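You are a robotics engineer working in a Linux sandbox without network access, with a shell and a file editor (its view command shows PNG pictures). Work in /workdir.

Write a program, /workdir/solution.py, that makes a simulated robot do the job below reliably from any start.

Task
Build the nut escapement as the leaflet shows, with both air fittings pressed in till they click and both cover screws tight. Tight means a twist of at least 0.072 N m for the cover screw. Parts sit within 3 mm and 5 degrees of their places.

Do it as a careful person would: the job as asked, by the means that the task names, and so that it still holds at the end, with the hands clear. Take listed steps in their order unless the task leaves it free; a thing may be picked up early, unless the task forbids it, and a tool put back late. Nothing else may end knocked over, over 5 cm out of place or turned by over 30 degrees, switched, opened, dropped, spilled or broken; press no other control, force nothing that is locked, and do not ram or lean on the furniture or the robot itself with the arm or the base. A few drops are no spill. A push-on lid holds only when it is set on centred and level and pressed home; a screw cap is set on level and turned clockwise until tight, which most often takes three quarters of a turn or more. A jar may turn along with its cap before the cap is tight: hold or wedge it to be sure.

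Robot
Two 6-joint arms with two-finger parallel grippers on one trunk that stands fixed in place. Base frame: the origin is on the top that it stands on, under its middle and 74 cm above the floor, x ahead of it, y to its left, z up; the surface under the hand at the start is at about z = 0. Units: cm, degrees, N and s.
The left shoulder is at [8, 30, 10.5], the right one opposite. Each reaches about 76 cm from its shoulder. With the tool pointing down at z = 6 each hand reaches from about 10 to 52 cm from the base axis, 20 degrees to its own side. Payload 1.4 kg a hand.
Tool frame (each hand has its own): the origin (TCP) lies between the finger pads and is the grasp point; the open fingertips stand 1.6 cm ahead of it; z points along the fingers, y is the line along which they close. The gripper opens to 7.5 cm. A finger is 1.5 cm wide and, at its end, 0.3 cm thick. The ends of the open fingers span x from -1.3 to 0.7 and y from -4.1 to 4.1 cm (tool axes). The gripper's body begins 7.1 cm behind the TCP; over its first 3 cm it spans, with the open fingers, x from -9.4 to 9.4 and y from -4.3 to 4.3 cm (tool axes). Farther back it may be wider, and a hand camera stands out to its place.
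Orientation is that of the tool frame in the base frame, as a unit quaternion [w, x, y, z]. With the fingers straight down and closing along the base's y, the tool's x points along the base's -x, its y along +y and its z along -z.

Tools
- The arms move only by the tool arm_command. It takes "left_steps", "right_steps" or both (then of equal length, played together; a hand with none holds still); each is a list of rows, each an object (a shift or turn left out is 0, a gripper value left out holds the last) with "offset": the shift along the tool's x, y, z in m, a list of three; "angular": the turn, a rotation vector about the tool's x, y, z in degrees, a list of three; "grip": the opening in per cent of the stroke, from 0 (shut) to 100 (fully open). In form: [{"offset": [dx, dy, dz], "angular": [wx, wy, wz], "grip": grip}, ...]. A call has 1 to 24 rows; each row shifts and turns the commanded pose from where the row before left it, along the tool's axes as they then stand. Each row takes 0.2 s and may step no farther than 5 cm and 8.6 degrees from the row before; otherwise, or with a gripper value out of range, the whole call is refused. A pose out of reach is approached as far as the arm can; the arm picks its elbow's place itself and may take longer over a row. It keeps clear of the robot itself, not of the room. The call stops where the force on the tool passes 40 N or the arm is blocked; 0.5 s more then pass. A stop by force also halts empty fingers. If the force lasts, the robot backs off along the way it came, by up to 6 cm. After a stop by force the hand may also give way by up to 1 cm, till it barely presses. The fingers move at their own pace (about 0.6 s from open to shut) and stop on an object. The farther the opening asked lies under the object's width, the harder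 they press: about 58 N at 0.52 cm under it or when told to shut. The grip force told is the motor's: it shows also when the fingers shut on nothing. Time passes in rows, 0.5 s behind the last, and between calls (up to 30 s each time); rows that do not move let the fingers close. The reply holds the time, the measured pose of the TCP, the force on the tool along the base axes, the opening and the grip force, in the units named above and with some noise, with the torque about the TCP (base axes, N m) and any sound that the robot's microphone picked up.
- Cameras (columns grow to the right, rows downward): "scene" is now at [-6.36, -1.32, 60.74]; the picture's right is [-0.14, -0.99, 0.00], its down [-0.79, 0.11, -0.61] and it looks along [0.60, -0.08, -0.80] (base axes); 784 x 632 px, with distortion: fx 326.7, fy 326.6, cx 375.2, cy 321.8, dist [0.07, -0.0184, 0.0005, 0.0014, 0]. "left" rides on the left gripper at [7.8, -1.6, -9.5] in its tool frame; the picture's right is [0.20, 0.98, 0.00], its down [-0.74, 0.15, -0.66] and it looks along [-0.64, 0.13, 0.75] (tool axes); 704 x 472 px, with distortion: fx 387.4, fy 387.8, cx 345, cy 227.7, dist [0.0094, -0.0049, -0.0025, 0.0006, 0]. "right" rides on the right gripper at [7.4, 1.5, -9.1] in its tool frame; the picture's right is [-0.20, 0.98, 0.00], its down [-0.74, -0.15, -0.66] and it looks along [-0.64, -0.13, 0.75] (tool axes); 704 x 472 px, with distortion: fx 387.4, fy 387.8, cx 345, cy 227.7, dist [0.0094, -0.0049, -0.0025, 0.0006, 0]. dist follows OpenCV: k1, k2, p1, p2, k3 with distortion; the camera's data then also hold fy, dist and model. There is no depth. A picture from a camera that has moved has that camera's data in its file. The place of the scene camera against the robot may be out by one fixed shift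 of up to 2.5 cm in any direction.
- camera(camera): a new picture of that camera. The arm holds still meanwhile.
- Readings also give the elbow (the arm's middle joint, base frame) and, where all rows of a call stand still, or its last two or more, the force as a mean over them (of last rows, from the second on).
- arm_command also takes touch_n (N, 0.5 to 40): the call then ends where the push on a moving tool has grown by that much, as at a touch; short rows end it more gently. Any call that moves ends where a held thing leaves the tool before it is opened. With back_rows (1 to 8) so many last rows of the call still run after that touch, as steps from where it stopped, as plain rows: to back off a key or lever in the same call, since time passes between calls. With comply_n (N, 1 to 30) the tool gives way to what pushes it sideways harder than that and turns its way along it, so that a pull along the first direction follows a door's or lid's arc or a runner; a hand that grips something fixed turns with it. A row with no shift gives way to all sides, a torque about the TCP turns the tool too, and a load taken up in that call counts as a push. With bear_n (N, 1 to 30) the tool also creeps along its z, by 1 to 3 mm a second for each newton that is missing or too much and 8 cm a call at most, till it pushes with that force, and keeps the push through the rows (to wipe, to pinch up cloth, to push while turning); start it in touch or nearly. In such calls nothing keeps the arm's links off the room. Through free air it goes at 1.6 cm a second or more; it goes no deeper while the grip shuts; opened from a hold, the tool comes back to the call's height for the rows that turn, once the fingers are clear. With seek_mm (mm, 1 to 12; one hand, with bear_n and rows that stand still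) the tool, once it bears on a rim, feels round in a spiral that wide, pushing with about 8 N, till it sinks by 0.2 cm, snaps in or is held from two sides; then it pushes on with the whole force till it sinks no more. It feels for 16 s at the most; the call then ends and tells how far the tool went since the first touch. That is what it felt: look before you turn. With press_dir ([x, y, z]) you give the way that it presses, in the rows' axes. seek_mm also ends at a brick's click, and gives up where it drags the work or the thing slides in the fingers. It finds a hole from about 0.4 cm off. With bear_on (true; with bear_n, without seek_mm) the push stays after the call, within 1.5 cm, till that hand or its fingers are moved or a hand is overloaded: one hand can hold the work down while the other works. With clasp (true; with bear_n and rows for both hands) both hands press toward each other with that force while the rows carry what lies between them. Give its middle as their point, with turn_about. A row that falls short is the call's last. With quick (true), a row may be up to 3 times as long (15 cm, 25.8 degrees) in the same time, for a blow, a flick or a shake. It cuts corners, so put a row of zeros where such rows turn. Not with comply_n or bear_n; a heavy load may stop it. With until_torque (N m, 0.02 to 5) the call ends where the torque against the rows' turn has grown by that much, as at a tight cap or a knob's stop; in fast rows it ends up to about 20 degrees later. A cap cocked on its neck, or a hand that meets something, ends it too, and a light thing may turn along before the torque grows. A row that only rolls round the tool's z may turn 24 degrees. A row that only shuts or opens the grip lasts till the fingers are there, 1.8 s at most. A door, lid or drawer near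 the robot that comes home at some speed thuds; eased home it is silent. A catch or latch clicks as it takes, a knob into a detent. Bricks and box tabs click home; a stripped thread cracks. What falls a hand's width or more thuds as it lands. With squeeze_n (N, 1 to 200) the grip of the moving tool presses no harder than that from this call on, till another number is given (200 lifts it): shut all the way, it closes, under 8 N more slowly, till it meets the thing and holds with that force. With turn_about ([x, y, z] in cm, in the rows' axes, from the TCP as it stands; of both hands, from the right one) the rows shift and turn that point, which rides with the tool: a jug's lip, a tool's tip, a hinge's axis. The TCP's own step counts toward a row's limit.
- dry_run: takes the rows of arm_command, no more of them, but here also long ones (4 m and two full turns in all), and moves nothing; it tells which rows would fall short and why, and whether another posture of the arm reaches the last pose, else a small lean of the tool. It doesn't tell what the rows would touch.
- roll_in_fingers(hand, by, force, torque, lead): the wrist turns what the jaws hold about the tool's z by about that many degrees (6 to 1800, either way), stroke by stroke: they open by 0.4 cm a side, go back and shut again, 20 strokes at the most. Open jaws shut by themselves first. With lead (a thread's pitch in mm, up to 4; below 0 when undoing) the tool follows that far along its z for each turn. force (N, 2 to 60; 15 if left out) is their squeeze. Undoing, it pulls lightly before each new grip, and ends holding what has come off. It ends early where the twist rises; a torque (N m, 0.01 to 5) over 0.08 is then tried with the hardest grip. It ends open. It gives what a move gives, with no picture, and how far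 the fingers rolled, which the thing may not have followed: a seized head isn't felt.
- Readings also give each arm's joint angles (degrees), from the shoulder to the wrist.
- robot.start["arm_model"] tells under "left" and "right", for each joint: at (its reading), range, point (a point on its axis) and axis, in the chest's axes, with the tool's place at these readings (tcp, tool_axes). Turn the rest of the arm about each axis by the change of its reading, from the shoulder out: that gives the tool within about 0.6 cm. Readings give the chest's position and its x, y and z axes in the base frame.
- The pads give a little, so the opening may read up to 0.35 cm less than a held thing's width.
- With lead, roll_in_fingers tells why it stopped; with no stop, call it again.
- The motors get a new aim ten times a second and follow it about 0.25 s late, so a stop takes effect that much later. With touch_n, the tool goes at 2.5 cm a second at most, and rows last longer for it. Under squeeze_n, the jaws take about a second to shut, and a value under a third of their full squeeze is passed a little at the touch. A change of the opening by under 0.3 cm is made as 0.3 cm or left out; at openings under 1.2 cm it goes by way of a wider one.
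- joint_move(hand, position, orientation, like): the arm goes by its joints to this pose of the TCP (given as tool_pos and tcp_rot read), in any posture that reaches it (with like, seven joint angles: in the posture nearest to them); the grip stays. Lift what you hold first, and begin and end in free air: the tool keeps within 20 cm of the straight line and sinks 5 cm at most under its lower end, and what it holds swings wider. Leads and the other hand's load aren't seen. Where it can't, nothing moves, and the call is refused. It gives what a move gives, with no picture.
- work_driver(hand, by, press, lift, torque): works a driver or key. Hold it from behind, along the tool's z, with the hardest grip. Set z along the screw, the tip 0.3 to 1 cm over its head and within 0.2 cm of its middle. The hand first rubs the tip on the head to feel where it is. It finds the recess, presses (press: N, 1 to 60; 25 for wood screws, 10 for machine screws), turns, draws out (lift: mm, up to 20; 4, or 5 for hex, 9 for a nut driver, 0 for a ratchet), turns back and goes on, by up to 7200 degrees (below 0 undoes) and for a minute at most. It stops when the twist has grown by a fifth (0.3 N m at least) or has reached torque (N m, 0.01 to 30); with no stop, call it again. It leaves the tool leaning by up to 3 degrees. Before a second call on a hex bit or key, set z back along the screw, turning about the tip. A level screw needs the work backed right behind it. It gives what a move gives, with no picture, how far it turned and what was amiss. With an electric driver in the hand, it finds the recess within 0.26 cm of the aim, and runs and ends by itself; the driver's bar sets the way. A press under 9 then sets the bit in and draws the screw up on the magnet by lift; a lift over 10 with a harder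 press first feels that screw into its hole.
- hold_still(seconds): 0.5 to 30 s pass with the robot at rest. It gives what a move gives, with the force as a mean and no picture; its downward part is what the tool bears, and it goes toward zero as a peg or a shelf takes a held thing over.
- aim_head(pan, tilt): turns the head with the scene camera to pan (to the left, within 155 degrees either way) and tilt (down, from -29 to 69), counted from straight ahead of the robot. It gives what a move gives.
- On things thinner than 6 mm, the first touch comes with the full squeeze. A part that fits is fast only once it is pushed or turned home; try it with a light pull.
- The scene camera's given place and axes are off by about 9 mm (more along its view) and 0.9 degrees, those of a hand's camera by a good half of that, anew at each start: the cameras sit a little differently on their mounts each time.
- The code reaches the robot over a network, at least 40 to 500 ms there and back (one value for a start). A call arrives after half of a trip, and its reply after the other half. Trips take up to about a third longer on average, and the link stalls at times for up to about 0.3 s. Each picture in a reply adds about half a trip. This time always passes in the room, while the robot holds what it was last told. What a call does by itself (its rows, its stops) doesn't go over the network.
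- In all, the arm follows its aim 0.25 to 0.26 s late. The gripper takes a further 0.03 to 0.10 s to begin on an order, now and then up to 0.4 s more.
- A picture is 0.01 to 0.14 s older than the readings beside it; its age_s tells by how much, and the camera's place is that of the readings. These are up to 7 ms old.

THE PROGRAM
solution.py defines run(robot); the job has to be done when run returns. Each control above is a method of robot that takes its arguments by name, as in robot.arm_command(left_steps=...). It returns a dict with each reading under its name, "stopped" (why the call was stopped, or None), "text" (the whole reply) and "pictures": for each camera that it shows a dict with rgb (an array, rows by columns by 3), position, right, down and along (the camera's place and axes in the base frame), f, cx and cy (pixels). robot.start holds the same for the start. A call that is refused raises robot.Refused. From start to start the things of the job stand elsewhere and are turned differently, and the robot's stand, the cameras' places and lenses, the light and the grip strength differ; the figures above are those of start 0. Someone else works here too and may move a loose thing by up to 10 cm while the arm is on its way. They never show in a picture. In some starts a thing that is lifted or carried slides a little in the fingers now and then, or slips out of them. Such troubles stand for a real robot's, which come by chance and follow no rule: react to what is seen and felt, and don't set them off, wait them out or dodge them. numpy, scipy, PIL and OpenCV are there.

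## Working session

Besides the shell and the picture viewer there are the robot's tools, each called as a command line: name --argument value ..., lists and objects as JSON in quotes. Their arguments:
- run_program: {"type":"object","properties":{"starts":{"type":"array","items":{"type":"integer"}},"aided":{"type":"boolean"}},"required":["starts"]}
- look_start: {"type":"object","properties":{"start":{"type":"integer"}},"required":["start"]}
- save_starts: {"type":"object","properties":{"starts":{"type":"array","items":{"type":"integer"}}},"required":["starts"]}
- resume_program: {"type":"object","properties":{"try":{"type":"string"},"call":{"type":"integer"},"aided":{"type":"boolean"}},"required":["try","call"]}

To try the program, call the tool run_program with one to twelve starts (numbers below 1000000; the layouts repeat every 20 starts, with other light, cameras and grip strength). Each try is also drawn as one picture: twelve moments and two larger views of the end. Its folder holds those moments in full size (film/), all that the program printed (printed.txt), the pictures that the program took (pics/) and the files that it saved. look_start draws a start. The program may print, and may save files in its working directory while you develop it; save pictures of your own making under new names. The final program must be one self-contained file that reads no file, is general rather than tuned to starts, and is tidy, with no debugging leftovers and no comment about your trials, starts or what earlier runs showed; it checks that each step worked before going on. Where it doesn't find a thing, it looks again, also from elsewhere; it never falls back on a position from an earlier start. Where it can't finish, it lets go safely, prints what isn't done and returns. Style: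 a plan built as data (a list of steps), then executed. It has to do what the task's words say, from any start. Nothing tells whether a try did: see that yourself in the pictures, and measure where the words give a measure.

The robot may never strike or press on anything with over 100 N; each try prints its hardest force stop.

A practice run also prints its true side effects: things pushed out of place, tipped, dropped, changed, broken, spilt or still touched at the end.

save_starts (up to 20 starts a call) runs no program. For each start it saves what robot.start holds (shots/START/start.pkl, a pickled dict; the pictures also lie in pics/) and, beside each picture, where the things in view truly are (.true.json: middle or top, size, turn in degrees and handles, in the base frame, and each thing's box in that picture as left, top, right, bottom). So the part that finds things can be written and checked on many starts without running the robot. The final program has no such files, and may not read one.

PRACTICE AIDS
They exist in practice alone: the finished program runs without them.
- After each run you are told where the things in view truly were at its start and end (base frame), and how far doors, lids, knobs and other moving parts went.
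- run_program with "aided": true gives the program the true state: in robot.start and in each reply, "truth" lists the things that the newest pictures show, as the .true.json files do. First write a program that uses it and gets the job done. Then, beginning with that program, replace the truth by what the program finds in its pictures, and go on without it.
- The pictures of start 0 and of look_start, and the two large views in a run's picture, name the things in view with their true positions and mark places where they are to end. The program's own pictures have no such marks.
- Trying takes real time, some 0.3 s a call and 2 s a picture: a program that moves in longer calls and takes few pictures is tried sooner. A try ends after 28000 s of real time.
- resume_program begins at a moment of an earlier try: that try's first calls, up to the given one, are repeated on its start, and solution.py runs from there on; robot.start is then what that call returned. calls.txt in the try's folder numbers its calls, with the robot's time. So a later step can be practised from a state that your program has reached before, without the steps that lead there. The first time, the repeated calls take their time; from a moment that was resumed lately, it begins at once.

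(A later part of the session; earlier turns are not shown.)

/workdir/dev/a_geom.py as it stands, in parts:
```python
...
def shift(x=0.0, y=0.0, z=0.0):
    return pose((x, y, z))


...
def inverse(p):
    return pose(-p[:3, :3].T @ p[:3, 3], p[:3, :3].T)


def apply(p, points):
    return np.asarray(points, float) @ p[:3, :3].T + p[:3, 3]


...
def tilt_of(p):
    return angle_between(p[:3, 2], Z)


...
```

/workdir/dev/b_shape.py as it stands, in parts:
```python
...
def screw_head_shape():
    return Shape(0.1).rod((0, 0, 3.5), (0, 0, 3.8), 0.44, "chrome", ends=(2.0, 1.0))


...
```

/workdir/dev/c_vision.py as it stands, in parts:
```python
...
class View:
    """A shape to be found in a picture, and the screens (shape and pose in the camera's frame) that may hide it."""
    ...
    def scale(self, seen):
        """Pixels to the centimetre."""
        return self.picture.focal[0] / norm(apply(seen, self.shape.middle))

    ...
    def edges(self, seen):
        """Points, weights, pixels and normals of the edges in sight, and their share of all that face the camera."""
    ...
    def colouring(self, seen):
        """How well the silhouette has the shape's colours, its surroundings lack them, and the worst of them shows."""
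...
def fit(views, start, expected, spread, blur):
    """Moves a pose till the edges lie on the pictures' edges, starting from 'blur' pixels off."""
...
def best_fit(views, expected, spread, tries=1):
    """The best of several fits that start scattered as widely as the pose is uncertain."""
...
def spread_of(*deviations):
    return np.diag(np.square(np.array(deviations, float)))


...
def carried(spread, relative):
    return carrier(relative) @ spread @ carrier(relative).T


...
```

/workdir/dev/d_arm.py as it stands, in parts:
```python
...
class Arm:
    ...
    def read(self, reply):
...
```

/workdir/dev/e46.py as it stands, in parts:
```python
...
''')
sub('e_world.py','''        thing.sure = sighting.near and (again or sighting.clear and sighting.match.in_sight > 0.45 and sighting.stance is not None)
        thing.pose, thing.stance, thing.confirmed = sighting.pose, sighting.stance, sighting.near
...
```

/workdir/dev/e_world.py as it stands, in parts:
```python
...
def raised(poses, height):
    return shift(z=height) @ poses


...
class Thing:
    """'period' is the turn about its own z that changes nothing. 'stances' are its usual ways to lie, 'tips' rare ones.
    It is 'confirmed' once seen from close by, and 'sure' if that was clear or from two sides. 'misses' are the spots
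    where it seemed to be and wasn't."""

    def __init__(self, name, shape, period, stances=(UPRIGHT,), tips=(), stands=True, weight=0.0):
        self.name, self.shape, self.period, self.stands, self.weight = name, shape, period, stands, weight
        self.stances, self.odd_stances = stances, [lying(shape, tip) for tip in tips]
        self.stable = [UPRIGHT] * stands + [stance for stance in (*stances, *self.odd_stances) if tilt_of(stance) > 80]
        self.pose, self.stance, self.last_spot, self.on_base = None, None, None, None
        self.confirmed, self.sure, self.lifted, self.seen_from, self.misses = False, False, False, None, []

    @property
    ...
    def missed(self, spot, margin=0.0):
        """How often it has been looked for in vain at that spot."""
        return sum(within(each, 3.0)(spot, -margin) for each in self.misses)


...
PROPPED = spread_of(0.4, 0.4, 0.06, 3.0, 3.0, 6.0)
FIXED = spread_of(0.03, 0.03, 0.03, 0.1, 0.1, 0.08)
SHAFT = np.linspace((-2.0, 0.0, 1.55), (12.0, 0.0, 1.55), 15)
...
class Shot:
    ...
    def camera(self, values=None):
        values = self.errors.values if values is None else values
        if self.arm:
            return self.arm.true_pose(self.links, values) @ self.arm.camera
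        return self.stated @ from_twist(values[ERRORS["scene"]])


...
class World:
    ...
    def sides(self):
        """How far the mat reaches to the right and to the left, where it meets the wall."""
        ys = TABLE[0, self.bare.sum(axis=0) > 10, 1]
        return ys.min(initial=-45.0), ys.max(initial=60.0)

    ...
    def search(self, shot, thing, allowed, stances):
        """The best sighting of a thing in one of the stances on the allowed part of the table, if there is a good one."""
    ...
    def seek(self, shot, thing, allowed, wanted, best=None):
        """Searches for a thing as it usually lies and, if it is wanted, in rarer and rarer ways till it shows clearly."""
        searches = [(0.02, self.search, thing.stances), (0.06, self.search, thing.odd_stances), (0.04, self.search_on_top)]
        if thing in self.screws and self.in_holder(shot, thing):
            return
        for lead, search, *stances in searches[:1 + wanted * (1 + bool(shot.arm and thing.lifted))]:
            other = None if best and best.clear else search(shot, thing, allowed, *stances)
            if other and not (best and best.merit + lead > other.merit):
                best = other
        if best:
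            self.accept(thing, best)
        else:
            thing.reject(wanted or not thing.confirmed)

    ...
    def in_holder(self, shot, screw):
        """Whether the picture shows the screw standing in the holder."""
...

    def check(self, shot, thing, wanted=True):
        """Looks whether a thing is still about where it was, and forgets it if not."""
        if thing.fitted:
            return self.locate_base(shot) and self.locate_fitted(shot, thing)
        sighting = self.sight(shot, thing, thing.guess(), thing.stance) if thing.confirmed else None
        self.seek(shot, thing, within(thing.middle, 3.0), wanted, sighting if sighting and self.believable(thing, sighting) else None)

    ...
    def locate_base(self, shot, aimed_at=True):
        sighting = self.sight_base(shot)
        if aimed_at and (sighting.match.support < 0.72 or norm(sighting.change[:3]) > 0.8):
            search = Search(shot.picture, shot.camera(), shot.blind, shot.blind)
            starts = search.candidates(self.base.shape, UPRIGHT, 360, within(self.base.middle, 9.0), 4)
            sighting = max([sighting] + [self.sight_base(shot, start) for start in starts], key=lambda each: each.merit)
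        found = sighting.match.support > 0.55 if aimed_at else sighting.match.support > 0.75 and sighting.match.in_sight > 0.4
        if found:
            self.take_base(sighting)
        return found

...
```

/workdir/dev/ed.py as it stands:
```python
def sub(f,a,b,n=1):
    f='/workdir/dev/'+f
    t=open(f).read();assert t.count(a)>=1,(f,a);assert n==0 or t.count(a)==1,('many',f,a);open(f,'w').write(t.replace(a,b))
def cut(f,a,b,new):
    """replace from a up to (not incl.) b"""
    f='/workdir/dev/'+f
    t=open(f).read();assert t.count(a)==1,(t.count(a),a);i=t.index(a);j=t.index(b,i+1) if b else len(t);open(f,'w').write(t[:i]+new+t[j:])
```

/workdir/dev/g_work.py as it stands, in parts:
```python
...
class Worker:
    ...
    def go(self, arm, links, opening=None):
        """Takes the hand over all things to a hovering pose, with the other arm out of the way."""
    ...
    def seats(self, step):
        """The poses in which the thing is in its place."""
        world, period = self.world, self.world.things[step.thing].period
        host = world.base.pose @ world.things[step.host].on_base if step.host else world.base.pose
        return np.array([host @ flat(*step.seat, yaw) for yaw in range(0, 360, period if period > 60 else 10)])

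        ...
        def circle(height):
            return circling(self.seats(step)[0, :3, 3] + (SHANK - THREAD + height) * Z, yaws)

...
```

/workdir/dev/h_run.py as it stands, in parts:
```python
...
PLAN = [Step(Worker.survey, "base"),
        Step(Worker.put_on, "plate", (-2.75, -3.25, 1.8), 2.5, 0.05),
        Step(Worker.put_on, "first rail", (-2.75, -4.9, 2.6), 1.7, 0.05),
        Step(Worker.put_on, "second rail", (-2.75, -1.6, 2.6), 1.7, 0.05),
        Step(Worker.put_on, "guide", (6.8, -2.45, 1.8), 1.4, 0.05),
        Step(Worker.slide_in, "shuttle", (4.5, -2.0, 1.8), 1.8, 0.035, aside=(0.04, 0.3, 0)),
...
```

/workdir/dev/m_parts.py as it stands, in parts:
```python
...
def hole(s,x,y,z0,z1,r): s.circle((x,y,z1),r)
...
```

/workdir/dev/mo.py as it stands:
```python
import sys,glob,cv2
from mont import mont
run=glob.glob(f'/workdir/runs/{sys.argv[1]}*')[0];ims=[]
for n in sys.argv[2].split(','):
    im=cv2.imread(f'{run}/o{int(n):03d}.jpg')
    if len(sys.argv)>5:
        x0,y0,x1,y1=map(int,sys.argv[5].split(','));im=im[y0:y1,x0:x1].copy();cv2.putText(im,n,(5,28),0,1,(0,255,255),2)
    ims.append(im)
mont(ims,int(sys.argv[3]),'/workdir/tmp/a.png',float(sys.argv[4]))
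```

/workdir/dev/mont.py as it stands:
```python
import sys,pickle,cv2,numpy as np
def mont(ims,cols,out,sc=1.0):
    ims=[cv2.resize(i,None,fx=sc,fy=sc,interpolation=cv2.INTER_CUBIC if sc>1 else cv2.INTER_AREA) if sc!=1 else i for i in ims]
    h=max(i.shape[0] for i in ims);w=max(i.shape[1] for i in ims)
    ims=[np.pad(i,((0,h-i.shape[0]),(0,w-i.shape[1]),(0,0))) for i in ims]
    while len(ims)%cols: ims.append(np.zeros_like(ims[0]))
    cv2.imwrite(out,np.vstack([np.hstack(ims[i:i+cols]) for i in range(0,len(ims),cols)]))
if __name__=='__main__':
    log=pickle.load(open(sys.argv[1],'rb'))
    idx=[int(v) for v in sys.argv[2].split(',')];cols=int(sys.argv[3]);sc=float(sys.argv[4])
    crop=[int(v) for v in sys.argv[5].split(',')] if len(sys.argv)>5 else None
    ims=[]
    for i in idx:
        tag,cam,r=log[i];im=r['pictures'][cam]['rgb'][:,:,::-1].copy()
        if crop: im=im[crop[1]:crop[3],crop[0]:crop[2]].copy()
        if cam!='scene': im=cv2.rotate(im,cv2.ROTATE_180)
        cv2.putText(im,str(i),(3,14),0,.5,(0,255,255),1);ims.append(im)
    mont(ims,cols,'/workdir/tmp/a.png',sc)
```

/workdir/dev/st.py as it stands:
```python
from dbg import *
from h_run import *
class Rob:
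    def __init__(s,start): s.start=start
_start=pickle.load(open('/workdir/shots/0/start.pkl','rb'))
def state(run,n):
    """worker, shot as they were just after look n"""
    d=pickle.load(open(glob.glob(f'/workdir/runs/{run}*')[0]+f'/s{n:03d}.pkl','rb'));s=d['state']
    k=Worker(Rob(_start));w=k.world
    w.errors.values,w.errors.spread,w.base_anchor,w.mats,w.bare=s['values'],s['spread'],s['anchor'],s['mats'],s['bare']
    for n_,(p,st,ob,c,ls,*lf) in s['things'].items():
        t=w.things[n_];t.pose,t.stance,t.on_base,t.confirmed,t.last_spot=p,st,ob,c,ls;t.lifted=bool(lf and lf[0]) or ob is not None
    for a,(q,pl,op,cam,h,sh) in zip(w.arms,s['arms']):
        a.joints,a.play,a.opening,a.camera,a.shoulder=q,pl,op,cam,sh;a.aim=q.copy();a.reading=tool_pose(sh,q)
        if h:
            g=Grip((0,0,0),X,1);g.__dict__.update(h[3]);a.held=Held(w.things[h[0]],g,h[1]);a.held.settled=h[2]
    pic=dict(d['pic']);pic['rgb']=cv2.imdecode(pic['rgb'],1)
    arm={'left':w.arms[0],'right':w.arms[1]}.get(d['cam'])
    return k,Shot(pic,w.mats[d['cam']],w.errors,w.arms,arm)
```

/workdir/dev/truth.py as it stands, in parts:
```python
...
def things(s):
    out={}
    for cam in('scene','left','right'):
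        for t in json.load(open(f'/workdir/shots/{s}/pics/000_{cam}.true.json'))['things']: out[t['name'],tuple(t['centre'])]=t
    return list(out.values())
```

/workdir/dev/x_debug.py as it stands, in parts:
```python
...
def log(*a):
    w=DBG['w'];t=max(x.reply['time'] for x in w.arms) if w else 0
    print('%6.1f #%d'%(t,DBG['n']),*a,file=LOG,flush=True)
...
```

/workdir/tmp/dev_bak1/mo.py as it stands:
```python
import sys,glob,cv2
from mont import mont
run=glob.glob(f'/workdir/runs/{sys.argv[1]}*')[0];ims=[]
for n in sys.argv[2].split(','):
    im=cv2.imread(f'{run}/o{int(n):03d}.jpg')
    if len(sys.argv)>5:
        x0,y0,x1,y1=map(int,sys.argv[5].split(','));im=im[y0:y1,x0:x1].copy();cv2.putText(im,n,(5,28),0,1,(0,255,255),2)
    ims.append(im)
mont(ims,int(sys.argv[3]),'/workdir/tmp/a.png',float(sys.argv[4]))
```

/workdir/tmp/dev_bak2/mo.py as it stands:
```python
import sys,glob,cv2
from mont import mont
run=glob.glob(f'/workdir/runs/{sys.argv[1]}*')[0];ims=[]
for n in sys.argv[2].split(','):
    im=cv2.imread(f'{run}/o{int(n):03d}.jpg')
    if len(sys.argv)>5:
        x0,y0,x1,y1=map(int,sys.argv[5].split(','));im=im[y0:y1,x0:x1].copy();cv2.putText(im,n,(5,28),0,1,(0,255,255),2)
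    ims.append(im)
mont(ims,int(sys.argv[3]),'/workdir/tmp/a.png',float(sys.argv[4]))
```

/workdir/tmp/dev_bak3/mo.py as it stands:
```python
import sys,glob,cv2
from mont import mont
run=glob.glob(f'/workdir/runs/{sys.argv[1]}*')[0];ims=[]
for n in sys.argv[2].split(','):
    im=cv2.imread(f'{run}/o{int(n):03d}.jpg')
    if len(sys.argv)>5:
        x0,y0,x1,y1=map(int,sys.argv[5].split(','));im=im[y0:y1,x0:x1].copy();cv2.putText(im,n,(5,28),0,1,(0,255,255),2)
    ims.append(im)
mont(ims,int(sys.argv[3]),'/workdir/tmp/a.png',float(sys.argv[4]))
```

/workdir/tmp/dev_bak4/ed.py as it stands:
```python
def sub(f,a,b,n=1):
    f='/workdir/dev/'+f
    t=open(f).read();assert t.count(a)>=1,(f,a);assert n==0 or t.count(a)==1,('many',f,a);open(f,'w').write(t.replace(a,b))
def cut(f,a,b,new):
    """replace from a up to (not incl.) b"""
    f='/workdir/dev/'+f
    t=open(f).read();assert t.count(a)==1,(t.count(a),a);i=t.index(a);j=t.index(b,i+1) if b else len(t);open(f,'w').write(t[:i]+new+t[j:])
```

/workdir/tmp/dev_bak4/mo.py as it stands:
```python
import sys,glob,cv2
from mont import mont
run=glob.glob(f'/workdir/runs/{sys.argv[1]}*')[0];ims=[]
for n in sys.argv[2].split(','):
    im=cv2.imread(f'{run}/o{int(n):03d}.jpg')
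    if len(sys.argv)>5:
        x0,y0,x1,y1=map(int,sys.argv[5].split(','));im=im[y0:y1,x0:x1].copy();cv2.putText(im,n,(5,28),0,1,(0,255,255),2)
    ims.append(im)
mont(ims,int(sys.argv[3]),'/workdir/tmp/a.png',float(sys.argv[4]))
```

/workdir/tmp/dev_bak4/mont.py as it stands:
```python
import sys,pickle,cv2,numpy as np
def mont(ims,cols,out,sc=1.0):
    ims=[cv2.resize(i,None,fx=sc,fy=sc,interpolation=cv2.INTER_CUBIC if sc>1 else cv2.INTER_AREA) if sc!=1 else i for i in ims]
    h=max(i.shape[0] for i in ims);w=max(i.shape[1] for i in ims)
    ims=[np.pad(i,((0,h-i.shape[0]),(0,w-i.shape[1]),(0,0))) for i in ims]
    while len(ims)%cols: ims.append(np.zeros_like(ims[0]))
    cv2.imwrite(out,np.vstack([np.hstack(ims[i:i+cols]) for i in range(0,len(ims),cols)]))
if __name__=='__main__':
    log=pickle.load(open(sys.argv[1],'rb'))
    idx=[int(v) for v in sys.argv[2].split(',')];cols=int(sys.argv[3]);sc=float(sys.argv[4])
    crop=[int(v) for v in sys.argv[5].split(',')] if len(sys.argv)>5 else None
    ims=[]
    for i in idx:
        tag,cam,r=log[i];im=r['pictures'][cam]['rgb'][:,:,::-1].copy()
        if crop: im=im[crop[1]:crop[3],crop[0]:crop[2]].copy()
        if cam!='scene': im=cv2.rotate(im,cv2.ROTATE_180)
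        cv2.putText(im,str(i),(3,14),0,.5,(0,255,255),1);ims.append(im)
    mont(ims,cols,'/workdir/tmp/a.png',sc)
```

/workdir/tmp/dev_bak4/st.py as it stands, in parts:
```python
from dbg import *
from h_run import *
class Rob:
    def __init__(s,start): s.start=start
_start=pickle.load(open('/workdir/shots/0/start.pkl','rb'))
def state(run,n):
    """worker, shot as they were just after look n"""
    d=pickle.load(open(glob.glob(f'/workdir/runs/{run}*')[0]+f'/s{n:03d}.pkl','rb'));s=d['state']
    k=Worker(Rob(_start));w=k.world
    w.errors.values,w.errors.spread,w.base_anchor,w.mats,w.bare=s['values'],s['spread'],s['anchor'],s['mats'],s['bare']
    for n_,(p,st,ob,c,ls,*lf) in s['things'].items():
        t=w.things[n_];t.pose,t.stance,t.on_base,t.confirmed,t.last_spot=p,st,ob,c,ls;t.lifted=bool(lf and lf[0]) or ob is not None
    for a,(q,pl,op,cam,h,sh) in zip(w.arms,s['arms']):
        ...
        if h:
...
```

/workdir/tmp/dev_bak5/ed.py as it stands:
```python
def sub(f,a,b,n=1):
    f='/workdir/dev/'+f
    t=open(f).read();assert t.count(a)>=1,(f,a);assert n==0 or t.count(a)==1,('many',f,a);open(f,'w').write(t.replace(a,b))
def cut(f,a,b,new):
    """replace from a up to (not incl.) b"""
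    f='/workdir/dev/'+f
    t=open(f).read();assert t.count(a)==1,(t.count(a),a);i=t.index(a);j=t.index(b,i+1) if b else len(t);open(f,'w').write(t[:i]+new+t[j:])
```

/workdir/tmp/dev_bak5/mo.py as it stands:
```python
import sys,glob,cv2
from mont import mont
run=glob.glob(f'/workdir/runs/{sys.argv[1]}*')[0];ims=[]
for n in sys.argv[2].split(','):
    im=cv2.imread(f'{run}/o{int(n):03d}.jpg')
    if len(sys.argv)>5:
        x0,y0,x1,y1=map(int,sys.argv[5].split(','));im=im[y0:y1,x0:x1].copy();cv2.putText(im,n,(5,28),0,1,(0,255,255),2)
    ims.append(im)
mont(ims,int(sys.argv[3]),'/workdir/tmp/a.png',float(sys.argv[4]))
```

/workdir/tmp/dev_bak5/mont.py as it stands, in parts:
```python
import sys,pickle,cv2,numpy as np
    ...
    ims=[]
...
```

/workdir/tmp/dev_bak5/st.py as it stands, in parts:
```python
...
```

```bash
cd /workdir/dev; cat > e47.py <<'E'
from ed import *
sub('e_world.py','''    It is 'confirmed' once seen from close by, and 'sure' if that was clear or from two sides. 'misses' are the spots
    where it seemed to be and wasn't."""
''','''    It is 'confirmed' once seen from close by, and 'sure' with two of these: seen closely, plainly, from two sides.
    'misses' are the spots where it seemed to be and wasn't. 'hole' is the seat on the base at which it was let go."""
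''')
sub('e_world.py','''self.pose, self.stance, self.last_spot, self.on_base = None, None, None, None''','''self.pose, self.stance, self.last_spot, self.on_base, self.hole = None, None, None, None, None''')
sub('e_world.py','''        if thing in self.screws and self.in_holder(shot, thing):
''','''        if thing in self.screws and (self.in_holder(shot, thing) or self.is_stuck(shot, thing)):
''')
sub('e_world.py','''    def check(self, shot, thing, wanted=True):
''','''    def stuck_match(self, shot, screw, seat):
        """The best fit of a screw that stands too high in its hole."""
        view, back = self.view(shot, screw, seat), inverse(shot.camera())
        return max((best_fit([view], back @ raised(seat, height), carried(STUCK, shift(z=height - 2.6)), 3)
                    for height in np.arange(0.5, 2.8, 0.3)), key=lambda match: match.support * match.count ** 0.25)

    def is_stuck(self, shot, screw):
        """Whether the picture shows the screw stuck part way down the hole where it was let go."""
        if screw.hole is None or not shot.arm or not self.locate_base(shot, False):
            return False
        match = self.stuck_match(shot, screw, self.base.pose @ screw.hole)
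        placed = shot.camera() @ match.seen
        stuck = match.support > 0.75 and match.count > 25 and screw.missed(apply(placed, screw.shape.middle)) < 3
        if stuck:
            screw.pose, screw.stance, screw.confirmed, screw.sure = placed, None, False, True
        return stuck

    def check(self, shot, thing, wanted=True):
''')
sub('e_world.py','''FIXED = spread_of''','''STUCK = spread_of(0.04, 0.04, 0.15, 2.0, 2.0, 20.0)
FIXED = spread_of''')
E
python3 e47.py; cat > t83.py <<'E'
from st import *
import sys,re
run=sys.argv[1]
for n in map(int,sys.argv[2].split(',')):
    k,sh=state(run,n);w=k.world
    if not sh.arm or not w.locate_base(sh,False): print(n,'no base');continue
    out=[]
    for step in PLAN[10:12]:
        th=w.things[step.thing];seat=k.seats(step)[0]
        m=w.stuck_match(sh,th,seat);v=w.view(sh,th,seat);P=sh.camera()@m.seen
        h=fit([View(sh.picture,screw_head_shape(),v.screens)],m.seen,m.seen,FIXED,1.5)
        out.append('%s h %.2f tilt %.0f sup %.2f n %d col %.2f head %.2f/%d sc %.0f'%(th.fitted,P[2,3]-seat[2,3],tilt_of(P),m.support,m.count,v.colouring(m.seen)[0],h.support,h.count,v.scale(m.seen)))
    print(n,' | '.join(out))
E
python3 t83.py 033_start89 77,78,84,85,86,87,88,89,90,91,92,93,94,96,97,98,99,100,101
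```

```text
77 no base
78 no base
84 no base
85 no base
86 no base
87 no base
88 no base
89 no base
90 no base
91 no base
92 no base
93 no base
94 no base
96 no base
97 no base
98 no base
99 no base
100 no base
101 no base
```

```bash
cd /workdir/dev; grep -E "#(84|85|86|88|89|90|94) +base" ../runs/033_start89/log.txt | cut -c1-150; sed -i 's/not w.locate_base(sh,False)/not w.locate_base(sh)/' t83.py; python3 t83.py 033_start89 77,78,84,85,86,87,88,89,90,91,92,93,94,96,97,98,99,100,101
```

```text
 994.3 #84   base [-0.07 -0.03  0.   -0.03  0.03  0.2 ] sup 0.94 in 0.99 out 0.97 vis 0.20 n 116 sd [0.01, 0.011, 0.022]
1009.0 #85   base [-0.07 -0.06 -0.08 -0.19  0.15  0.02] sup 0.90 in 0.87 out 0.97 vis 0.24 n 157 sd [0.012, 0.02, 0.03]
1012.5 #86   base [ 0.02  0.06 -0.03  0.06 -0.05 -0.06] sup 0.89 in 0.72 out 0.96 vis 0.22 n 139 sd [0.016, 0.01, 0.022]Traceback (most recent call last):
  File "/workdir/dev/t83.py", line 9, in <module>
    th=w.things[step.thing];seat=k.seats(step)[0]
                                 ~~~~~~~^^^^^^
  File "/workdir/dev/g_work.py", line 324, in seats
    host = world.base.pose @ world.things[step.host].on_base if step.host else world.base.pose
           ~~~~~~~~~~~~~~~~^~~~~~~~~~~~~~~~~~~~~~~~~~~~~~~~~
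ValueError: matmul: Input operand 1 does not have enough dimensions (has 0, gufunc core with signature (n?,k),(k,m?)->(n?,m?) requires 1)
```

```bash
cd /workdir/dev; python3 - <<'E'
from ed import *
sub('e_world.py',"sighting.match.support > 0.75 and sighting.match.in_sight > 0.4\n","sighting.match.support > 0.75 and sighting.match.count > 80\n")
E
sed -i 's/not w.locate_base(sh)/not w.locate_base(sh,False)/' t83.py; python3 t83.py 033_start89 78,84,85,86,87,88,89,90,91,92,93,94,96,97,98,99,100,101; grep -E "SETBACK|SITS (first|second) screw|held first screw" ../runs/033_start54/log.txt | cut -c1-150 | tail -32
```

```text
78 no base
84 False h 1.71 tilt 3 sup 0.93 n 63 col 0.91 head 0.90/31 sc 25 | False h 2.62 tilt 1 sup 0.60 n 77 col 0.71 head 0.61/31 sc 25
85 False h 1.62 tilt 1 sup 0.85 n 67 col 0.87 head 0.82/31 sc 20 | False h 0.34 tilt 1 sup 0.33 n 51 col 0.70 head 0.28/31 sc 17
86 False h 1.65 tilt 1 sup 0.67 n 68 col 0.90 head 0.71/32 sc 20 | False h 2.64 tilt 1 sup 0.25 n 81 col 0.50 head 0.32/32 sc 20
87 False h 1.69 tilt 1 sup 0.90 n 68 col 0.92 head 0.89/31 sc 17 | False h 0.42 tilt 1 sup 0.37 n 51 col 0.68 head 0.33/31 sc 15
88 False h 1.38 tilt 2 sup 0.68 n 64 col 0.97 head 0.69/32 sc 17 | False h 2.61 tilt 1 sup 0.25 n 80 col 0.89 head 0.30/32 sc 18
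89 False h 1.55 tilt 2 sup 0.87 n 65 col 0.93 head 0.78/31 sc 17 | False h 0.47 tilt 1 sup 0.39 n 51 col 0.70 head 0.39/31 sc 15
90 False h 1.61 tilt 1 sup 0.84 n 67 col 0.90 head 0.85/31 sc 24 | False h 0.81 tilt 0 sup 0.37 n 34 col 0.74 head 0.38/17 sc 21
91 False h 1.62 tilt 1 sup 0.85 n 68 col 0.92 head 0.82/32 sc 20 | False h 0.81 tilt 1 sup 0.27 n 57 col 0.80 head 0.25/31 sc 18
92 False h 1.67 tilt 1 sup 0.63 n 68 col 0.86 head 0.75/32 sc 20 | False h 2.59 tilt 1 sup 0.25 n 80 col 0.50 head 0.32/32 sc 21
93 False h 1.68 tilt 1 sup 0.87 n 66 col 0.90 head 0.78/31 sc 17 | False h 0.52 tilt 1 sup 0.35 n 51 col 0.71 head 0.28/31 sc 16
94 False h 1.55 tilt 2 sup 0.87 n 66 col 0.93 head 0.90/32 sc 17 | False h 0.62 tilt 2 sup 0.35 n 53 col 0.72 head 0.31/31 sc 16
96 False h 1.99 tilt 1 sup 0.66 n 72 col 0.98 head 0.73/32 sc 17 | False h 0.79 tilt 4 sup 0.29 n 54 col 0.80 head 0.34/32 sc 16
97 False h 1.96 tilt 1 sup 0.67 n 70 col 0.98 head 0.74/32 sc 17 | False h 0.41 tilt 5 sup 0.31 n 50 col 0.77 head 0.34/31 sc 16
98 False h 1.69 tilt 1 sup 0.89 n 66 col 0.85 head 0.86/31 sc 17 | False h 0.50 tilt 1 sup 0.41 n 52 col 0.71 head 0.37/31 sc 15
99 False h 1.61 tilt 2 sup 0.84 n 68 col 0.89 head 0.77/32 sc 23 | False h 0.31 tilt 1 sup 0.34 n 51 col 0.73 head 0.31/32 sc 20
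100 False h 1.50 tilt 5 sup 0.85 n 66 col 0.93 head 0.90/32 sc 20 | False h 0.42 tilt 1 sup 0.31 n 53 col 0.71 head 0.26/31 sc 17
101 False h 0.98 tilt 2 sup 0.65 n 58 col 0.79 head 0.68/32 sc 19 | False h 0.52 tilt 4 sup 0.29 n 52 col 0.50 head 0.33/32 sc 19
 829.6 #79   held first screw [-0.11  0.03  0.32  0.13 -1.82  0.13] sup 0.90 n 24 open 0.78 true err [-0.08 -0.1  -0.33] tilt 5.6/5
 846.8 #79 SETBACK the first screw slides off its place
 859.7 #80   held first screw [-0.22  0.05  0.38 -0.61  0.9  -0.17] sup 0.93 n 30 open 0.77 true err [-0.02  0.11 -0.47] tilt 3.1/4
 863.3 #81   held first screw [-0.31  0.05  0.47 -0.55 -4.14 -0.17] sup 0.92 n 14 open 0.77 true err [ 0.25  0.09 -0.57] tilt 5.8/7
 874.0 #82   held first screw [-0.39  0.1   0.55 -0.59 -9.85 -0.29] sup 0.94 n 13 open 0.77 true err [ 0.3   0.02 -0.61] tilt 5.7/1
 896.9 #82 SETBACK the first screw slides off its place
 909.4 #83   held first screw [-0.37  0.11  0.56 -0.61 -9.85 -0.3 ] sup 0.95 n 12 open 0.77 true err [ 0.03 -0.2  -0.59] tilt 0.5/3
 918.8 #84   held first screw [-0.37  0.11  0.56 -0.61 -9.86 -0.3 ] sup 0.95 n 12 open 0.77 true err [ 0.   -0.11 -0.59] tilt 1.6/5
 941.8 #84 SETBACK the first screw slides off its place
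 953.4 #85   held first screw [-0.36  0.11  0.56 -0.61 -9.87 -0.3 ] sup 0.92 n 12 open 0.77 true err [-0.04  0.15 -0.68] tilt 0.8/5
 959.0 #86   held first screw [-0.36  0.11  0.56 -0.6  -9.87 -0.3 ] sup 0.92 n 12 open 0.77 true err [ 0.03  0.21 -0.58] tilt 1.3/6
 979.5 #86 SETBACK the first screw slides off its place
 991.2 #87   held first screw [-0.34  0.1   0.56 -0.6  -9.75 -0.3 ] sup 0.93 n 12 open 0.77 true err [ 0.25 -0.35 -0.69] tilt 0.6/13
 998.0 #88   held first screw [-0.34  0.1   0.56 -0.6  -9.82 -0.3 ] sup 0.93 n 12 open 0.77 true err [ 0.17 -0.21 -0.62] tilt 1.0/13
1040.4 #89 SITS first screw False [-0.02  0.03 -0.13  2.02  0.84  3.53] sup 0.37
1040.4 #89 SETBACK the first screw doesn't sit in its place
1046.1 #90 SITS first screw False
1049.4 #91 SITS first screw False [-0.05 -0.02 -0.36  0.5  -2.77 -3.28] sup 0.25
1230.2 #113   held first screw [0. 0. 0. 0. 0. 0.] sup 0.89 n 24 open 0.77 true err [ 0.23  0.27 -0.26] tilt 81.4/86
1323.9 #116   held first screw [ 0.   -0.    0.   -0.17  0.38 -0.15] sup 0.90 n 39 open 0.77 true err [ 0.18 -0.17 -0.16] tilt 0.5/1
1377.1 #119   held first screw [ 0.06 -0.01  0.06  0.24 -0.4   0.25] sup 0.87 n 64 open 0.77 true err [ 0.06  0.3  -0.17] tilt 0.5/1
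1381.9 #120   held first screw [ 0.05 -0.01  0.06  0.25 -0.14  0.06] sup 0.88 n 64 open 0.77 true err [-0.04  0.15 -0.06] tilt 0.8/1
1422.3 #121   held first screw [ 0.04 -0.01  0.06  0.25 -0.09  0.28] sup 0.88 n 64 open 0.77 true err [-0.08  0.27 -0.16] tilt 1.4/2
1427.2 #122   held first screw [ 0.04 -0.01  0.06  0.23 -0.26  0.1 ] sup 0.88 n 64 open 0.77 true err [ 0.08  0.19 -0.14] tilt 1.4/2
1500.3 #123 SITS first screw False
1500.3 #123 SETBACK the first screw doesn't sit in its place
1505.7 #124 SITS first screw False
1509.0 #125 SITS first screw False [-0.13  0.1  -0.29 -3.56 -3.42 -0.27] sup 0.73
1551.8 #131   held first screw [ 0.04  0.02  0.03 -0.87  0.45 -0.09] sup 0.89 n 61 open 0.77 true err [-0.02  0.18  0.1 ] tilt 1.3/2
1556.6 #132   held first screw [ 0.04  0.02  0.01 -0.91  0.66  0.12] sup 0.90 n 61 open 0.77 true err [ 0.08 -0.03  0.16] tilt 1.1/2
1575.7 #133 SITS first screw True [-0.06  0.05  0.   -0.13 -0.12  4.95] sup 0.88
1922.1 #147 SITS second screw True [ 0.01  0.05  0.   -0.11  0.03  0.18] sup 0.85
```

```bash
cd /workdir/dev; ls ../runs/033_start89/pics | sed -n '1,4p;$p'; ls ../runs/033_start89/pics | wc -l; cat > t84.py <<'E'
from st import *
from mont import mont
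ims=[]
for n in (84,90,101,119,137):
    k,sh=state('033_start89',n);w=k.world;w.locate_base(sh,False)
    th=w.things['first screw'];seat=k.seats(PLAN[10])[0]
    m=w.stuck_match(sh,th,seat);v=w.view(sh,th,seat)
    c=v.edges(m.seen)[2];x,y=c.mean(0).astype(int);im=sh.picture.rgb[y-50:y+50,x-40:x+40,::-1];im=cv2.resize(im,None,fx=5,fy=5,interpolation=cv2.INTER_CUBIC)
    for u in c: cv2.circle(im,tuple(((u-(x-40,y-50)+.5)*5).astype(int).tolist()),1,(0,255,0),-1)
    ims.append(cv2.rotate(im,cv2.ROTATE_180));print(n,(sh.camera()@m.seen)[2,3]-seat[2,3],m.support)
mont(ims,5,'/workdir/tmp/a.png',0.8)
E
python3 t84.py
```

```text
000_left.json
000_left.png
000_right.json
000_right.png
820_left.png
280
84 1.709288737784004 0.925289308944175
90 1.6053561864467683 0.8396970524536193
101 0.979461897568985 0.6501067976104631/workdir/dev/t84.py:8: RuntimeWarning: Mean of empty slice.
  c=v.edges(m.seen)[2];x,y=c.mean(0).astype(int);im=sh.picture.rgb[y-50:y+50,x-40:x+40,::-1];im=cv2.resize(im,None,fx=5,fy=5,interpolation=cv2.INTER_CUBIC)
numpy/_core/_methods.py:136: RuntimeWarning: invalid value encountered in divide
  ret = um.true_divide(
/workdir/dev/t84.py:8: RuntimeWarning: invalid value encountered in cast
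  c=v.edges(m.seen)[2];x,y=c.mean(0).astype(int);im=sh.picture.rgb[y-50:y+50,x-40:x+40,::-1];im=cv2.resize(im,None,fx=5,fy=5,interpolation=cv2.INTER_CUBIC)
/workdir/dev/t84.py:8: RuntimeWarning: overflow encountered in scalar subtract
  c=v.edges(m.seen)[2];x,y=c.mean(0).astype(int);im=sh.picture.rgb[y-50:y+50,x-40:x+40,::-1];im=cv2.resize(im,None,fx=5,fy=5,interpolation=cv2.INTER_CUBIC)
Traceback (most recent call last):
  File "/workdir/dev/t84.py", line 8, in <module>
    c=v.edges(m.seen)[2];x,y=c.mean(0).astype(int);im=sh.picture.rgb[y-50:y+50,x-40:x+40,::-1];im=cv2.resize(im,None,fx=5,fy=5,interpolation=cv2.INTER_CUBIC)
                                                                                                  ~~~~~~~~~~^^^^^^^^^^^^^^^^^^^^^^^^^^^^^^^^^^^^^^^^^^^^^^^^^
cv2.error: OpenCV(4.12.0) /io/opencv/modules/imgproc/src/resize.cpp:4208: error: (-215:Assertion failed) !ssize.empty() in function 'resize'
```

View /workdir/tmp/a.png

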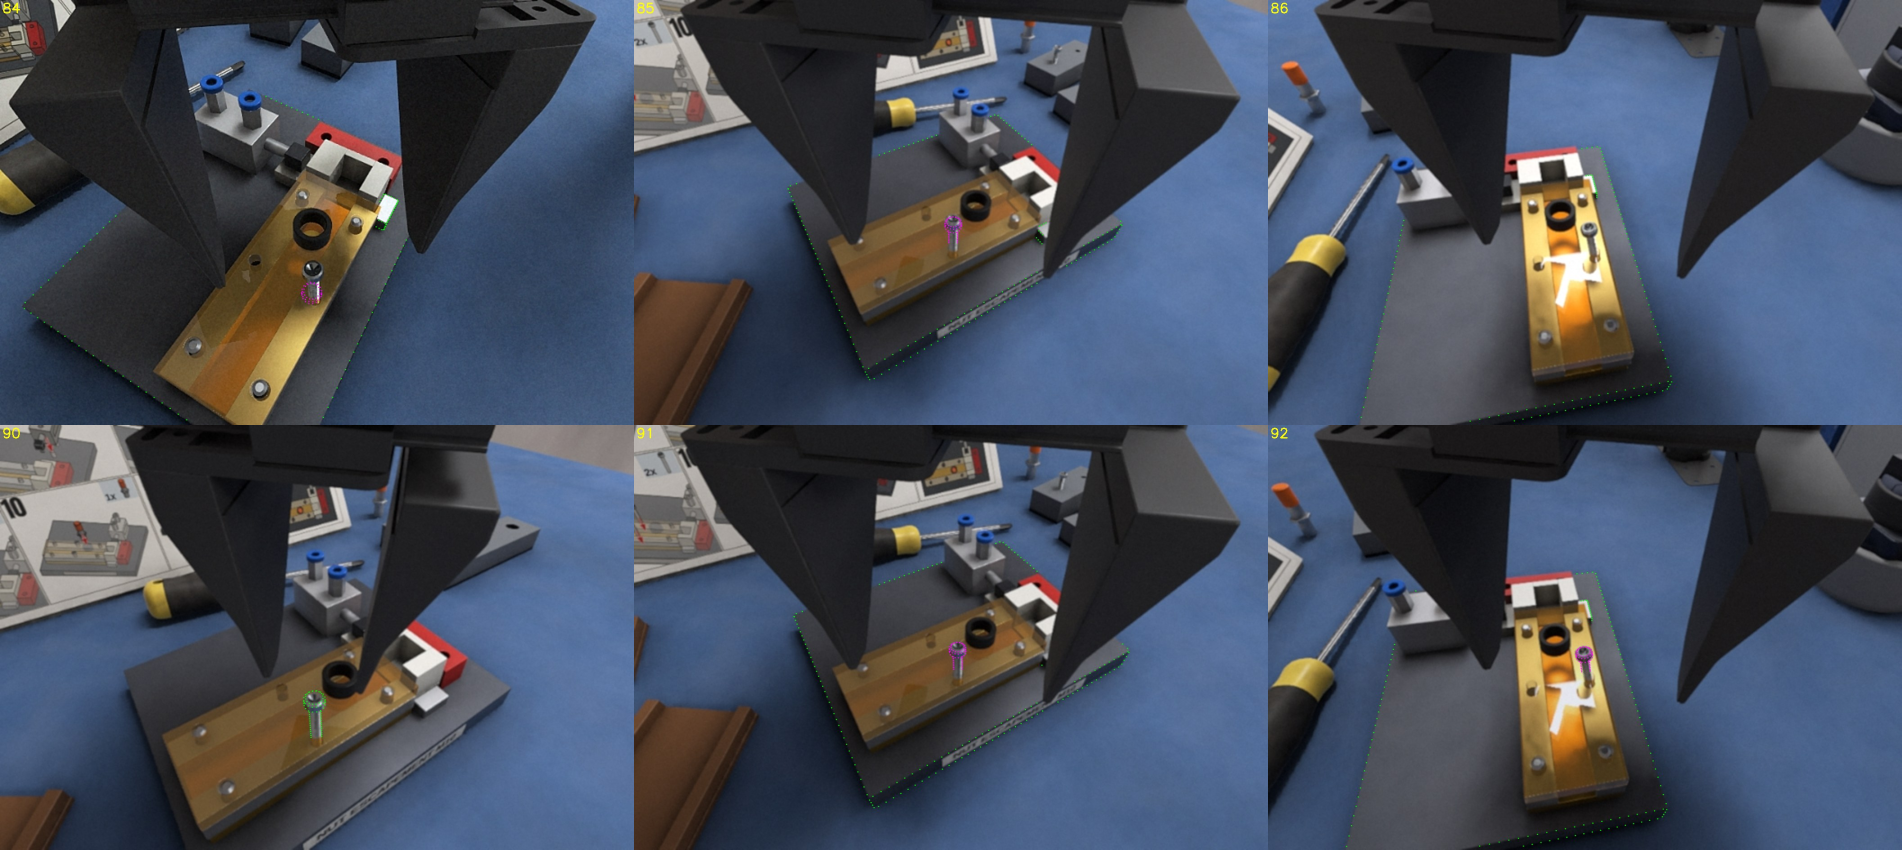

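```bash
cd /workdir/dev; python3 - <<'E'
from ed import *
sub('e_world.py',"STUCK = spread_of(0.04, 0.04, 0.15, 2.0, 2.0, 20.0)\n","STUCK = spread_of(0.04, 0.04, 0.04, 4.0, 4.0, 20.0)\nLEDGES = (0.45, 1.22, 2.22)\n")
sub('e_world.py',"""carried(STUCK, shift(z=height - 2.6)), 3)
                    for height in np.arange(0.5, 2.8, 0.3))""","""carried(STUCK, shift(z=height - 2.4)), 8)
                    for height in LEDGES)""")
E
python3 t83.py 033_start89 84,85,86,87,88,89,90,91,92,93,94,96,97,98,99,100,101;  python3 t83.py 033_start54 89,90,91,123,124,125,126,127,128,133,134,147
```

```text
84 False h 2.21 tilt 4 sup 0.93 n 69 col 0.89 head 0.82/32 sc 25 | False h 2.22 tilt 2 sup 0.60 n 73 col 0.63 head 0.52/31 sc 24
85 False h 1.22 tilt 7 sup 0.87 n 64 col 0.93 head 0.88/31 sc 19 | False h 0.44 tilt 3 sup 0.34 n 51 col 0.72 head 0.33/31 sc 17
86 False h 1.22 tilt 7 sup 0.89 n 62 col 0.92 head 0.88/32 sc 19 | False h 0.45 tilt 6 sup 0.31 n 52 col 0.50 head 0.32/32 sc 19
87 False h 2.21 tilt 5 sup 0.88 n 73 col 0.91 head 0.85/32 sc 18 | False h 0.44 tilt 2 sup 0.40 n 51 col 0.71 head 0.32/32 sc 15
88 False h 1.22 tilt 6 sup 0.88 n 61 col 0.99 head 0.84/32 sc 17 | False h 0.46 tilt 7 sup 0.33 n 52 col 0.84 head 0.33/31 sc 16
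89 False h 2.21 tilt 5 sup 0.87 n 73 col 0.89 head 0.73/32 sc 17 | False h 0.45 tilt 2 sup 0.40 n 51 col 0.72 head 0.34/31 sc 15
90 False h 1.23 tilt 7 sup 0.86 n 64 col 0.94 head 0.88/32 sc 23 | False h 0.44 tilt 3 sup 0.40 n 33 col 0.63 head 0.35/19 sc 20
91 False h 1.23 tilt 7 sup 0.87 n 63 col 0.93 head 0.87/32 sc 19 | False h 1.21 tilt 7 sup 0.30 n 62 col 0.78 head 0.30/32 sc 18
92 False h 1.23 tilt 7 sup 0.89 n 64 col 0.89 head 0.85/32 sc 19 | False h 0.45 tilt 5 sup 0.31 n 52 col 0.50 head 0.35/32 sc 19
93 False h 2.21 tilt 5 sup 0.86 n 73 col 0.91 head 0.75/31 sc 18 | False h 0.45 tilt 2 sup 0.36 n 51 col 0.71 head 0.29/31 sc 16
94 False h 2.21 tilt 5 sup 0.87 n 73 col 0.92 head 0.86/31 sc 18 | False h 0.45 tilt 2 sup 0.36 n 51 col 0.71 head 0.31/31 sc 16
96 False h 1.22 tilt 6 sup 0.89 n 62 col 0.99 head 0.86/32 sc 16 | False h 2.22 tilt 7 sup 0.41 n 75 col 0.97 head 0.55/32 sc 17
97 False h 1.22 tilt 6 sup 0.89 n 61 col 0.99 head 0.87/32 sc 16 | False h 2.23 tilt 8 sup 0.41 n 75 col 0.96 head 0.56/32 sc 17
98 False h 2.21 tilt 5 sup 0.88 n 73 col 0.90 head 0.82/32 sc 17 | False h 0.45 tilt 2 sup 0.41 n 51 col 0.71 head 0.35/31 sc 15
99 False h 1.23 tilt 7 sup 0.85 n 63 col 0.92 head 0.81/32 sc 23 | False h 0.44 tilt 5 sup 0.35 n 51 col 0.74 head 0.29/31 sc 20
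100 False h 1.23 tilt 9 sup 0.86 n 63 col 0.92 head 0.91/31 sc 19 | False h 0.45 tilt 1 sup 0.31 n 53 col 0.70 head 0.24/31 sc 17
101 False h 1.21 tilt 5 sup 0.64 n 62 col 0.79 head 0.67/31 sc 20 | False h 0.45 tilt 6 sup 0.33 n 52 col 0.50 head 0.35/32 sc 19
89 no base
90 False h 1.22 tilt 4 sup 0.42 n 57 col 0.50 head 0.46/31 sc 20 | False h 1.22 tilt 1 sup 0.34 n 61 col 0.74 head 0.36/31 sc 18
91 False h 0.44 tilt 7 sup 0.53 n 50 col 0.87 head 0.49/31 sc 19 | False h 1.21 tilt 7 sup 0.40 n 59 col 0.51 head 0.34/31 sc 19
123 no base
124 False h 1.22 tilt 5 sup 0.60 n 58 col 0.72 head 0.70/32 sc 20 | False h 0.45 tilt 1 sup 0.36 n 51 col 0.64 head 0.30/31 sc 18
125 False h 0.44 tilt 5 sup 0.50 n 50 col 0.98 head 0.55/31 sc 19 | False h 0.45 tilt 3 sup 0.41 n 49 col 0.52 head 0.38/31 sc 19
126 False h 2.22 tilt 5 sup 0.59 n 75 col 0.78 head 0.56/31 sc 18 | False h 0.44 tilt 3 sup 0.31 n 51 col 0.74 head 0.25/31 sc 16
127 False h 2.23 tilt 7 sup 0.60 n 76 col 0.66 head 0.63/31 sc 17 | False h 2.22 tilt 2 sup 0.40 n 75 col 0.66 head 0.39/31 sc 17
128 False h 2.23 tilt 4 sup 0.62 n 78 col 0.85 head 0.54/32 sc 16 | False h 1.22 tilt 4 sup 0.45 n 62 col 0.66 head 0.44/32 sc 15
133 False h 0.43 tilt 7 sup 0.87 n 47 col 0.91 head 0.90/32 sc 25 | False h 0.45 tilt 2 sup 0.29 n 51 col 0.63 head 0.32/31 sc 23
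134 no base
147 no base
```

```bash
cd /workdir/dev; grep -E " #(7[6-9]|80) " ../runs/033_start54/log.txt | grep -vE "trim True|  base|seen (dri|hol|sta|sen)" | cut -c1-170 | head -24; python3 mo.py 033_start54 78,79,80,82,87,113 3 1.0 480,330,1000,750
```

```text
 795.4 #76   shows True [-0.01  0.01 -0.   -0.01 -0.01  1.31]
 804.6 #76   closed True 0.78 0.88
 804.6 #76 ENTER
 812.3 #77   held first screw [0. 0. 0. 0. 0. 0.] sup 0.83 n 32 open 0.78 true err [-0.01 -0.01 -0.05] tilt 0.7/2
 812.3 #77   host cover [-2.77 -3.27  3.63 -0.03  0.09  0.19]
 822.3 #77   trim False 6 [-0.13 -0.02 -0.14 -0.56  0.2  -0.18] bias [-0.06  0.23 -0.13 -0.12  0.13 -0.02] fr [0.5  0.83 1.26 0.72 0.62 0.68]
 822.3 #78   held first screw [-0.03  0.04  0.08 -0.04  3.54  0.01] sup 0.85 n 35 open 0.78 true err [0.03 0.01 0.  ] tilt 2.8/3
 822.3 #78   host cover [-2.77 -3.28  3.63 -0.04  0.09  0.15]
 829.6 #79   held first screw [-0.11  0.03  0.32  0.13 -1.82  0.13] sup 0.90 n 24 open 0.78 true err [-0.08 -0.1  -0.33] tilt 5.6/5
 829.6 #79   host cover [-2.76 -3.28  3.63 -0.04  0.08  0.17]
 840.4 #79   height 2.72 off [0.03 0.03 2.72 1.96 0.22 0.64] lag [ 0.19  0.52 -0.62 -0.11 -0.55 -0.36] F [-3.4 -1.6 -1.5]
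 841.8 #79   height 2.66 off [-0.22 -0.06  2.66 -0.62  0.68  0.23] lag [-0.72  0.15  1.74 -1.83 -1.28  0.69] F [2.5 4.1 7. ]
 845.3 #79   height 2.73 off [-0.27 -0.49  2.73 -0.87  0.59 -0.46] lag [-0.39  0.56 -0.53 -0.67  0.16  0.32] F [-4.2 -1.5 -1.2]
 846.8 #79   height 2.62 off [-0.51 -0.39  2.62 -0.52  1.77  0.49] lag [ 0.13  0.89  1.97 -1.26 -2.36 -0.63] F [2.1 1.7 8.7]
 846.8 #79 SETBACK the first screw slides off its place
 846.8 #79 RECOVER
 850.5 #79   better_hold False
 850.5 #79 ENTER
 859.7 #80   held first screw [-0.22  0.05  0.38 -0.61  0.9  -0.17] sup 0.93 n 30 open 0.77 true err [-0.02  0.11 -0.47] tilt 3.1/4
 859.7 #80   host cover [-2.7  -3.3   3.64 -0.05  0.09  0.  ]
```

View /workdir/tmp/a.png

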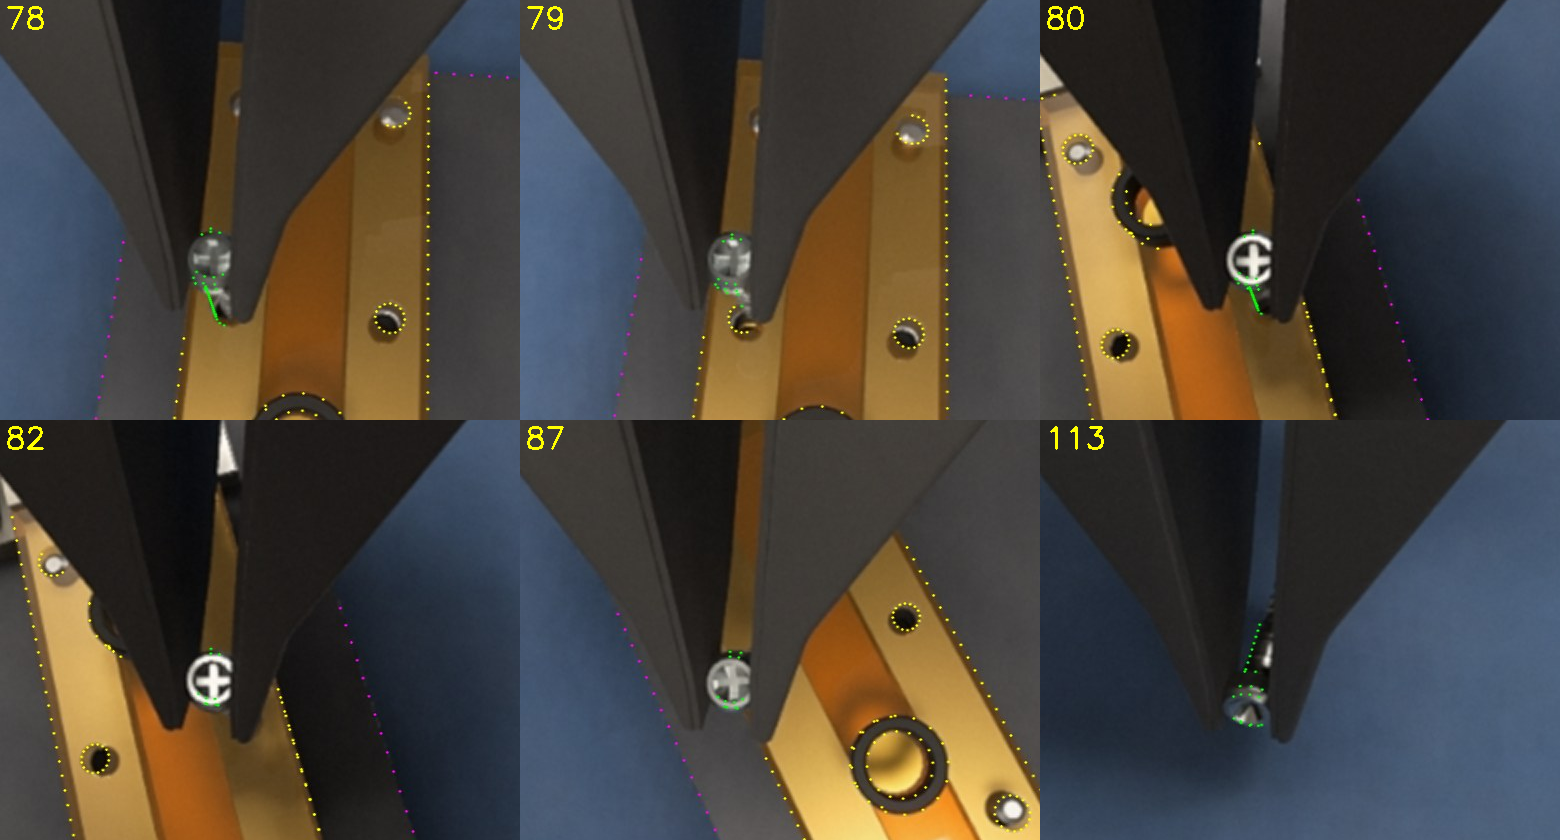

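```bash
cd /workdir/dev; cat > t85.py <<'E'
import re,glob,sys
for d in sorted(glob.glob('/workdir/runs/029_*')+glob.glob('/workdir/runs/033_*')):
    L=open(d+'/log.txt').read().split('\n');out=[];first=False
    for l in L:
        m=re.search(r"plan (\w+ screw|sensor) \('(\w).*'tilt (\d+)', array\(\[(.*?)\]\)\) True",l)
        if m: p=m.group(1)[-6:]+' '+m.group(2)+' t'+m.group(3)+' r'+m.group(4).split(',')[-1].strip();first=True
        m=re.search(r'held (\w+ screw|sensor).* n (\d+)',l)
        if m and first: out.append(p+' n'+m.group(2));first=False
    print(d[-11:-8],d[-2:],' | '.join(out))
E
python3 t85.py
```

```text
029 48  screw r t10 r14. n62 |  screw r t10 r17. n67 | sensor r t20 r89. n51
029 54  screw l t20 r108. n39 |  screw l t10 r-97. n47
029 56  screw r t10 r-13. n70 |  screw r t10 r6. n62 | sensor r t10 r-63. n79
029 58 
029 60  screw r t10 r-8. n69 |  screw r t10 r12. n70 | sensor r t10 r-11. n81
029 62  screw r t10 r2. n64 |  screw r t10 r5. n69 | sensor r t10 r-64. n78
029 64  screw r t20 r98. n42 |  screw r t20 r95. n42 | sensor l t10 r-31. n82
029 67  screw r t10 r11. n60 |  screw r t10 r19. n60 | sensor r t10 r-57. n84
029 70  screw r t10 r1. n69 |  screw r t10 r6. n71 | sensor r t10 r-18. n82
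029 73  screw l t20 r-106. n38 |  screw l t10 r-107. n52 | sensor l t10 r-17. n80
029 75  screw r t10 r2. n62 |  screw r t10 r5. n65 | sensor r t30 r101. n24
029 79  screw r t10 r-1. n65 |  screw r t10 r5. n64 | sensor r t10 r-19. n81
033 54  screw l t20 r-104. n32 |  screw l t10 r14. n64 |  screw l t8 r-28. n61 |  screw l t10 r-105. n45 | sensor l t10 r-17. n79
033 58  screw l t10 r107. n54 |  screw l t10 r-102. n56 | sensor l t10 r38. n62
033 60  screw r t10 r5. n60 |  screw r t10 r13. n71 | sensor r t10 r-12. n81
033 82  screw r t10 r5. n64 |  screw r t10 r13. n63 | sensor r t10 r-77. n86
033 85  screw r t10 r-1. n72 |  screw r t10 r-1. n71 | sensor r t10 r35. n57
033 86 
033 88  screw r t10 r12. n73 |  screw r t10 r16. n72 | sensor r t20 r93. n41
033 89  screw r t10 r93. n55
033 91  screw r t10 r-84. n57 |  screw r t10 r92. n55 | sensor l t10 r99. n64
033 92  screw r t10 r-6. n67 |  screw r t10 r-4. n71 | sensor r t10 r8. n87
033 96 
033 99 
```

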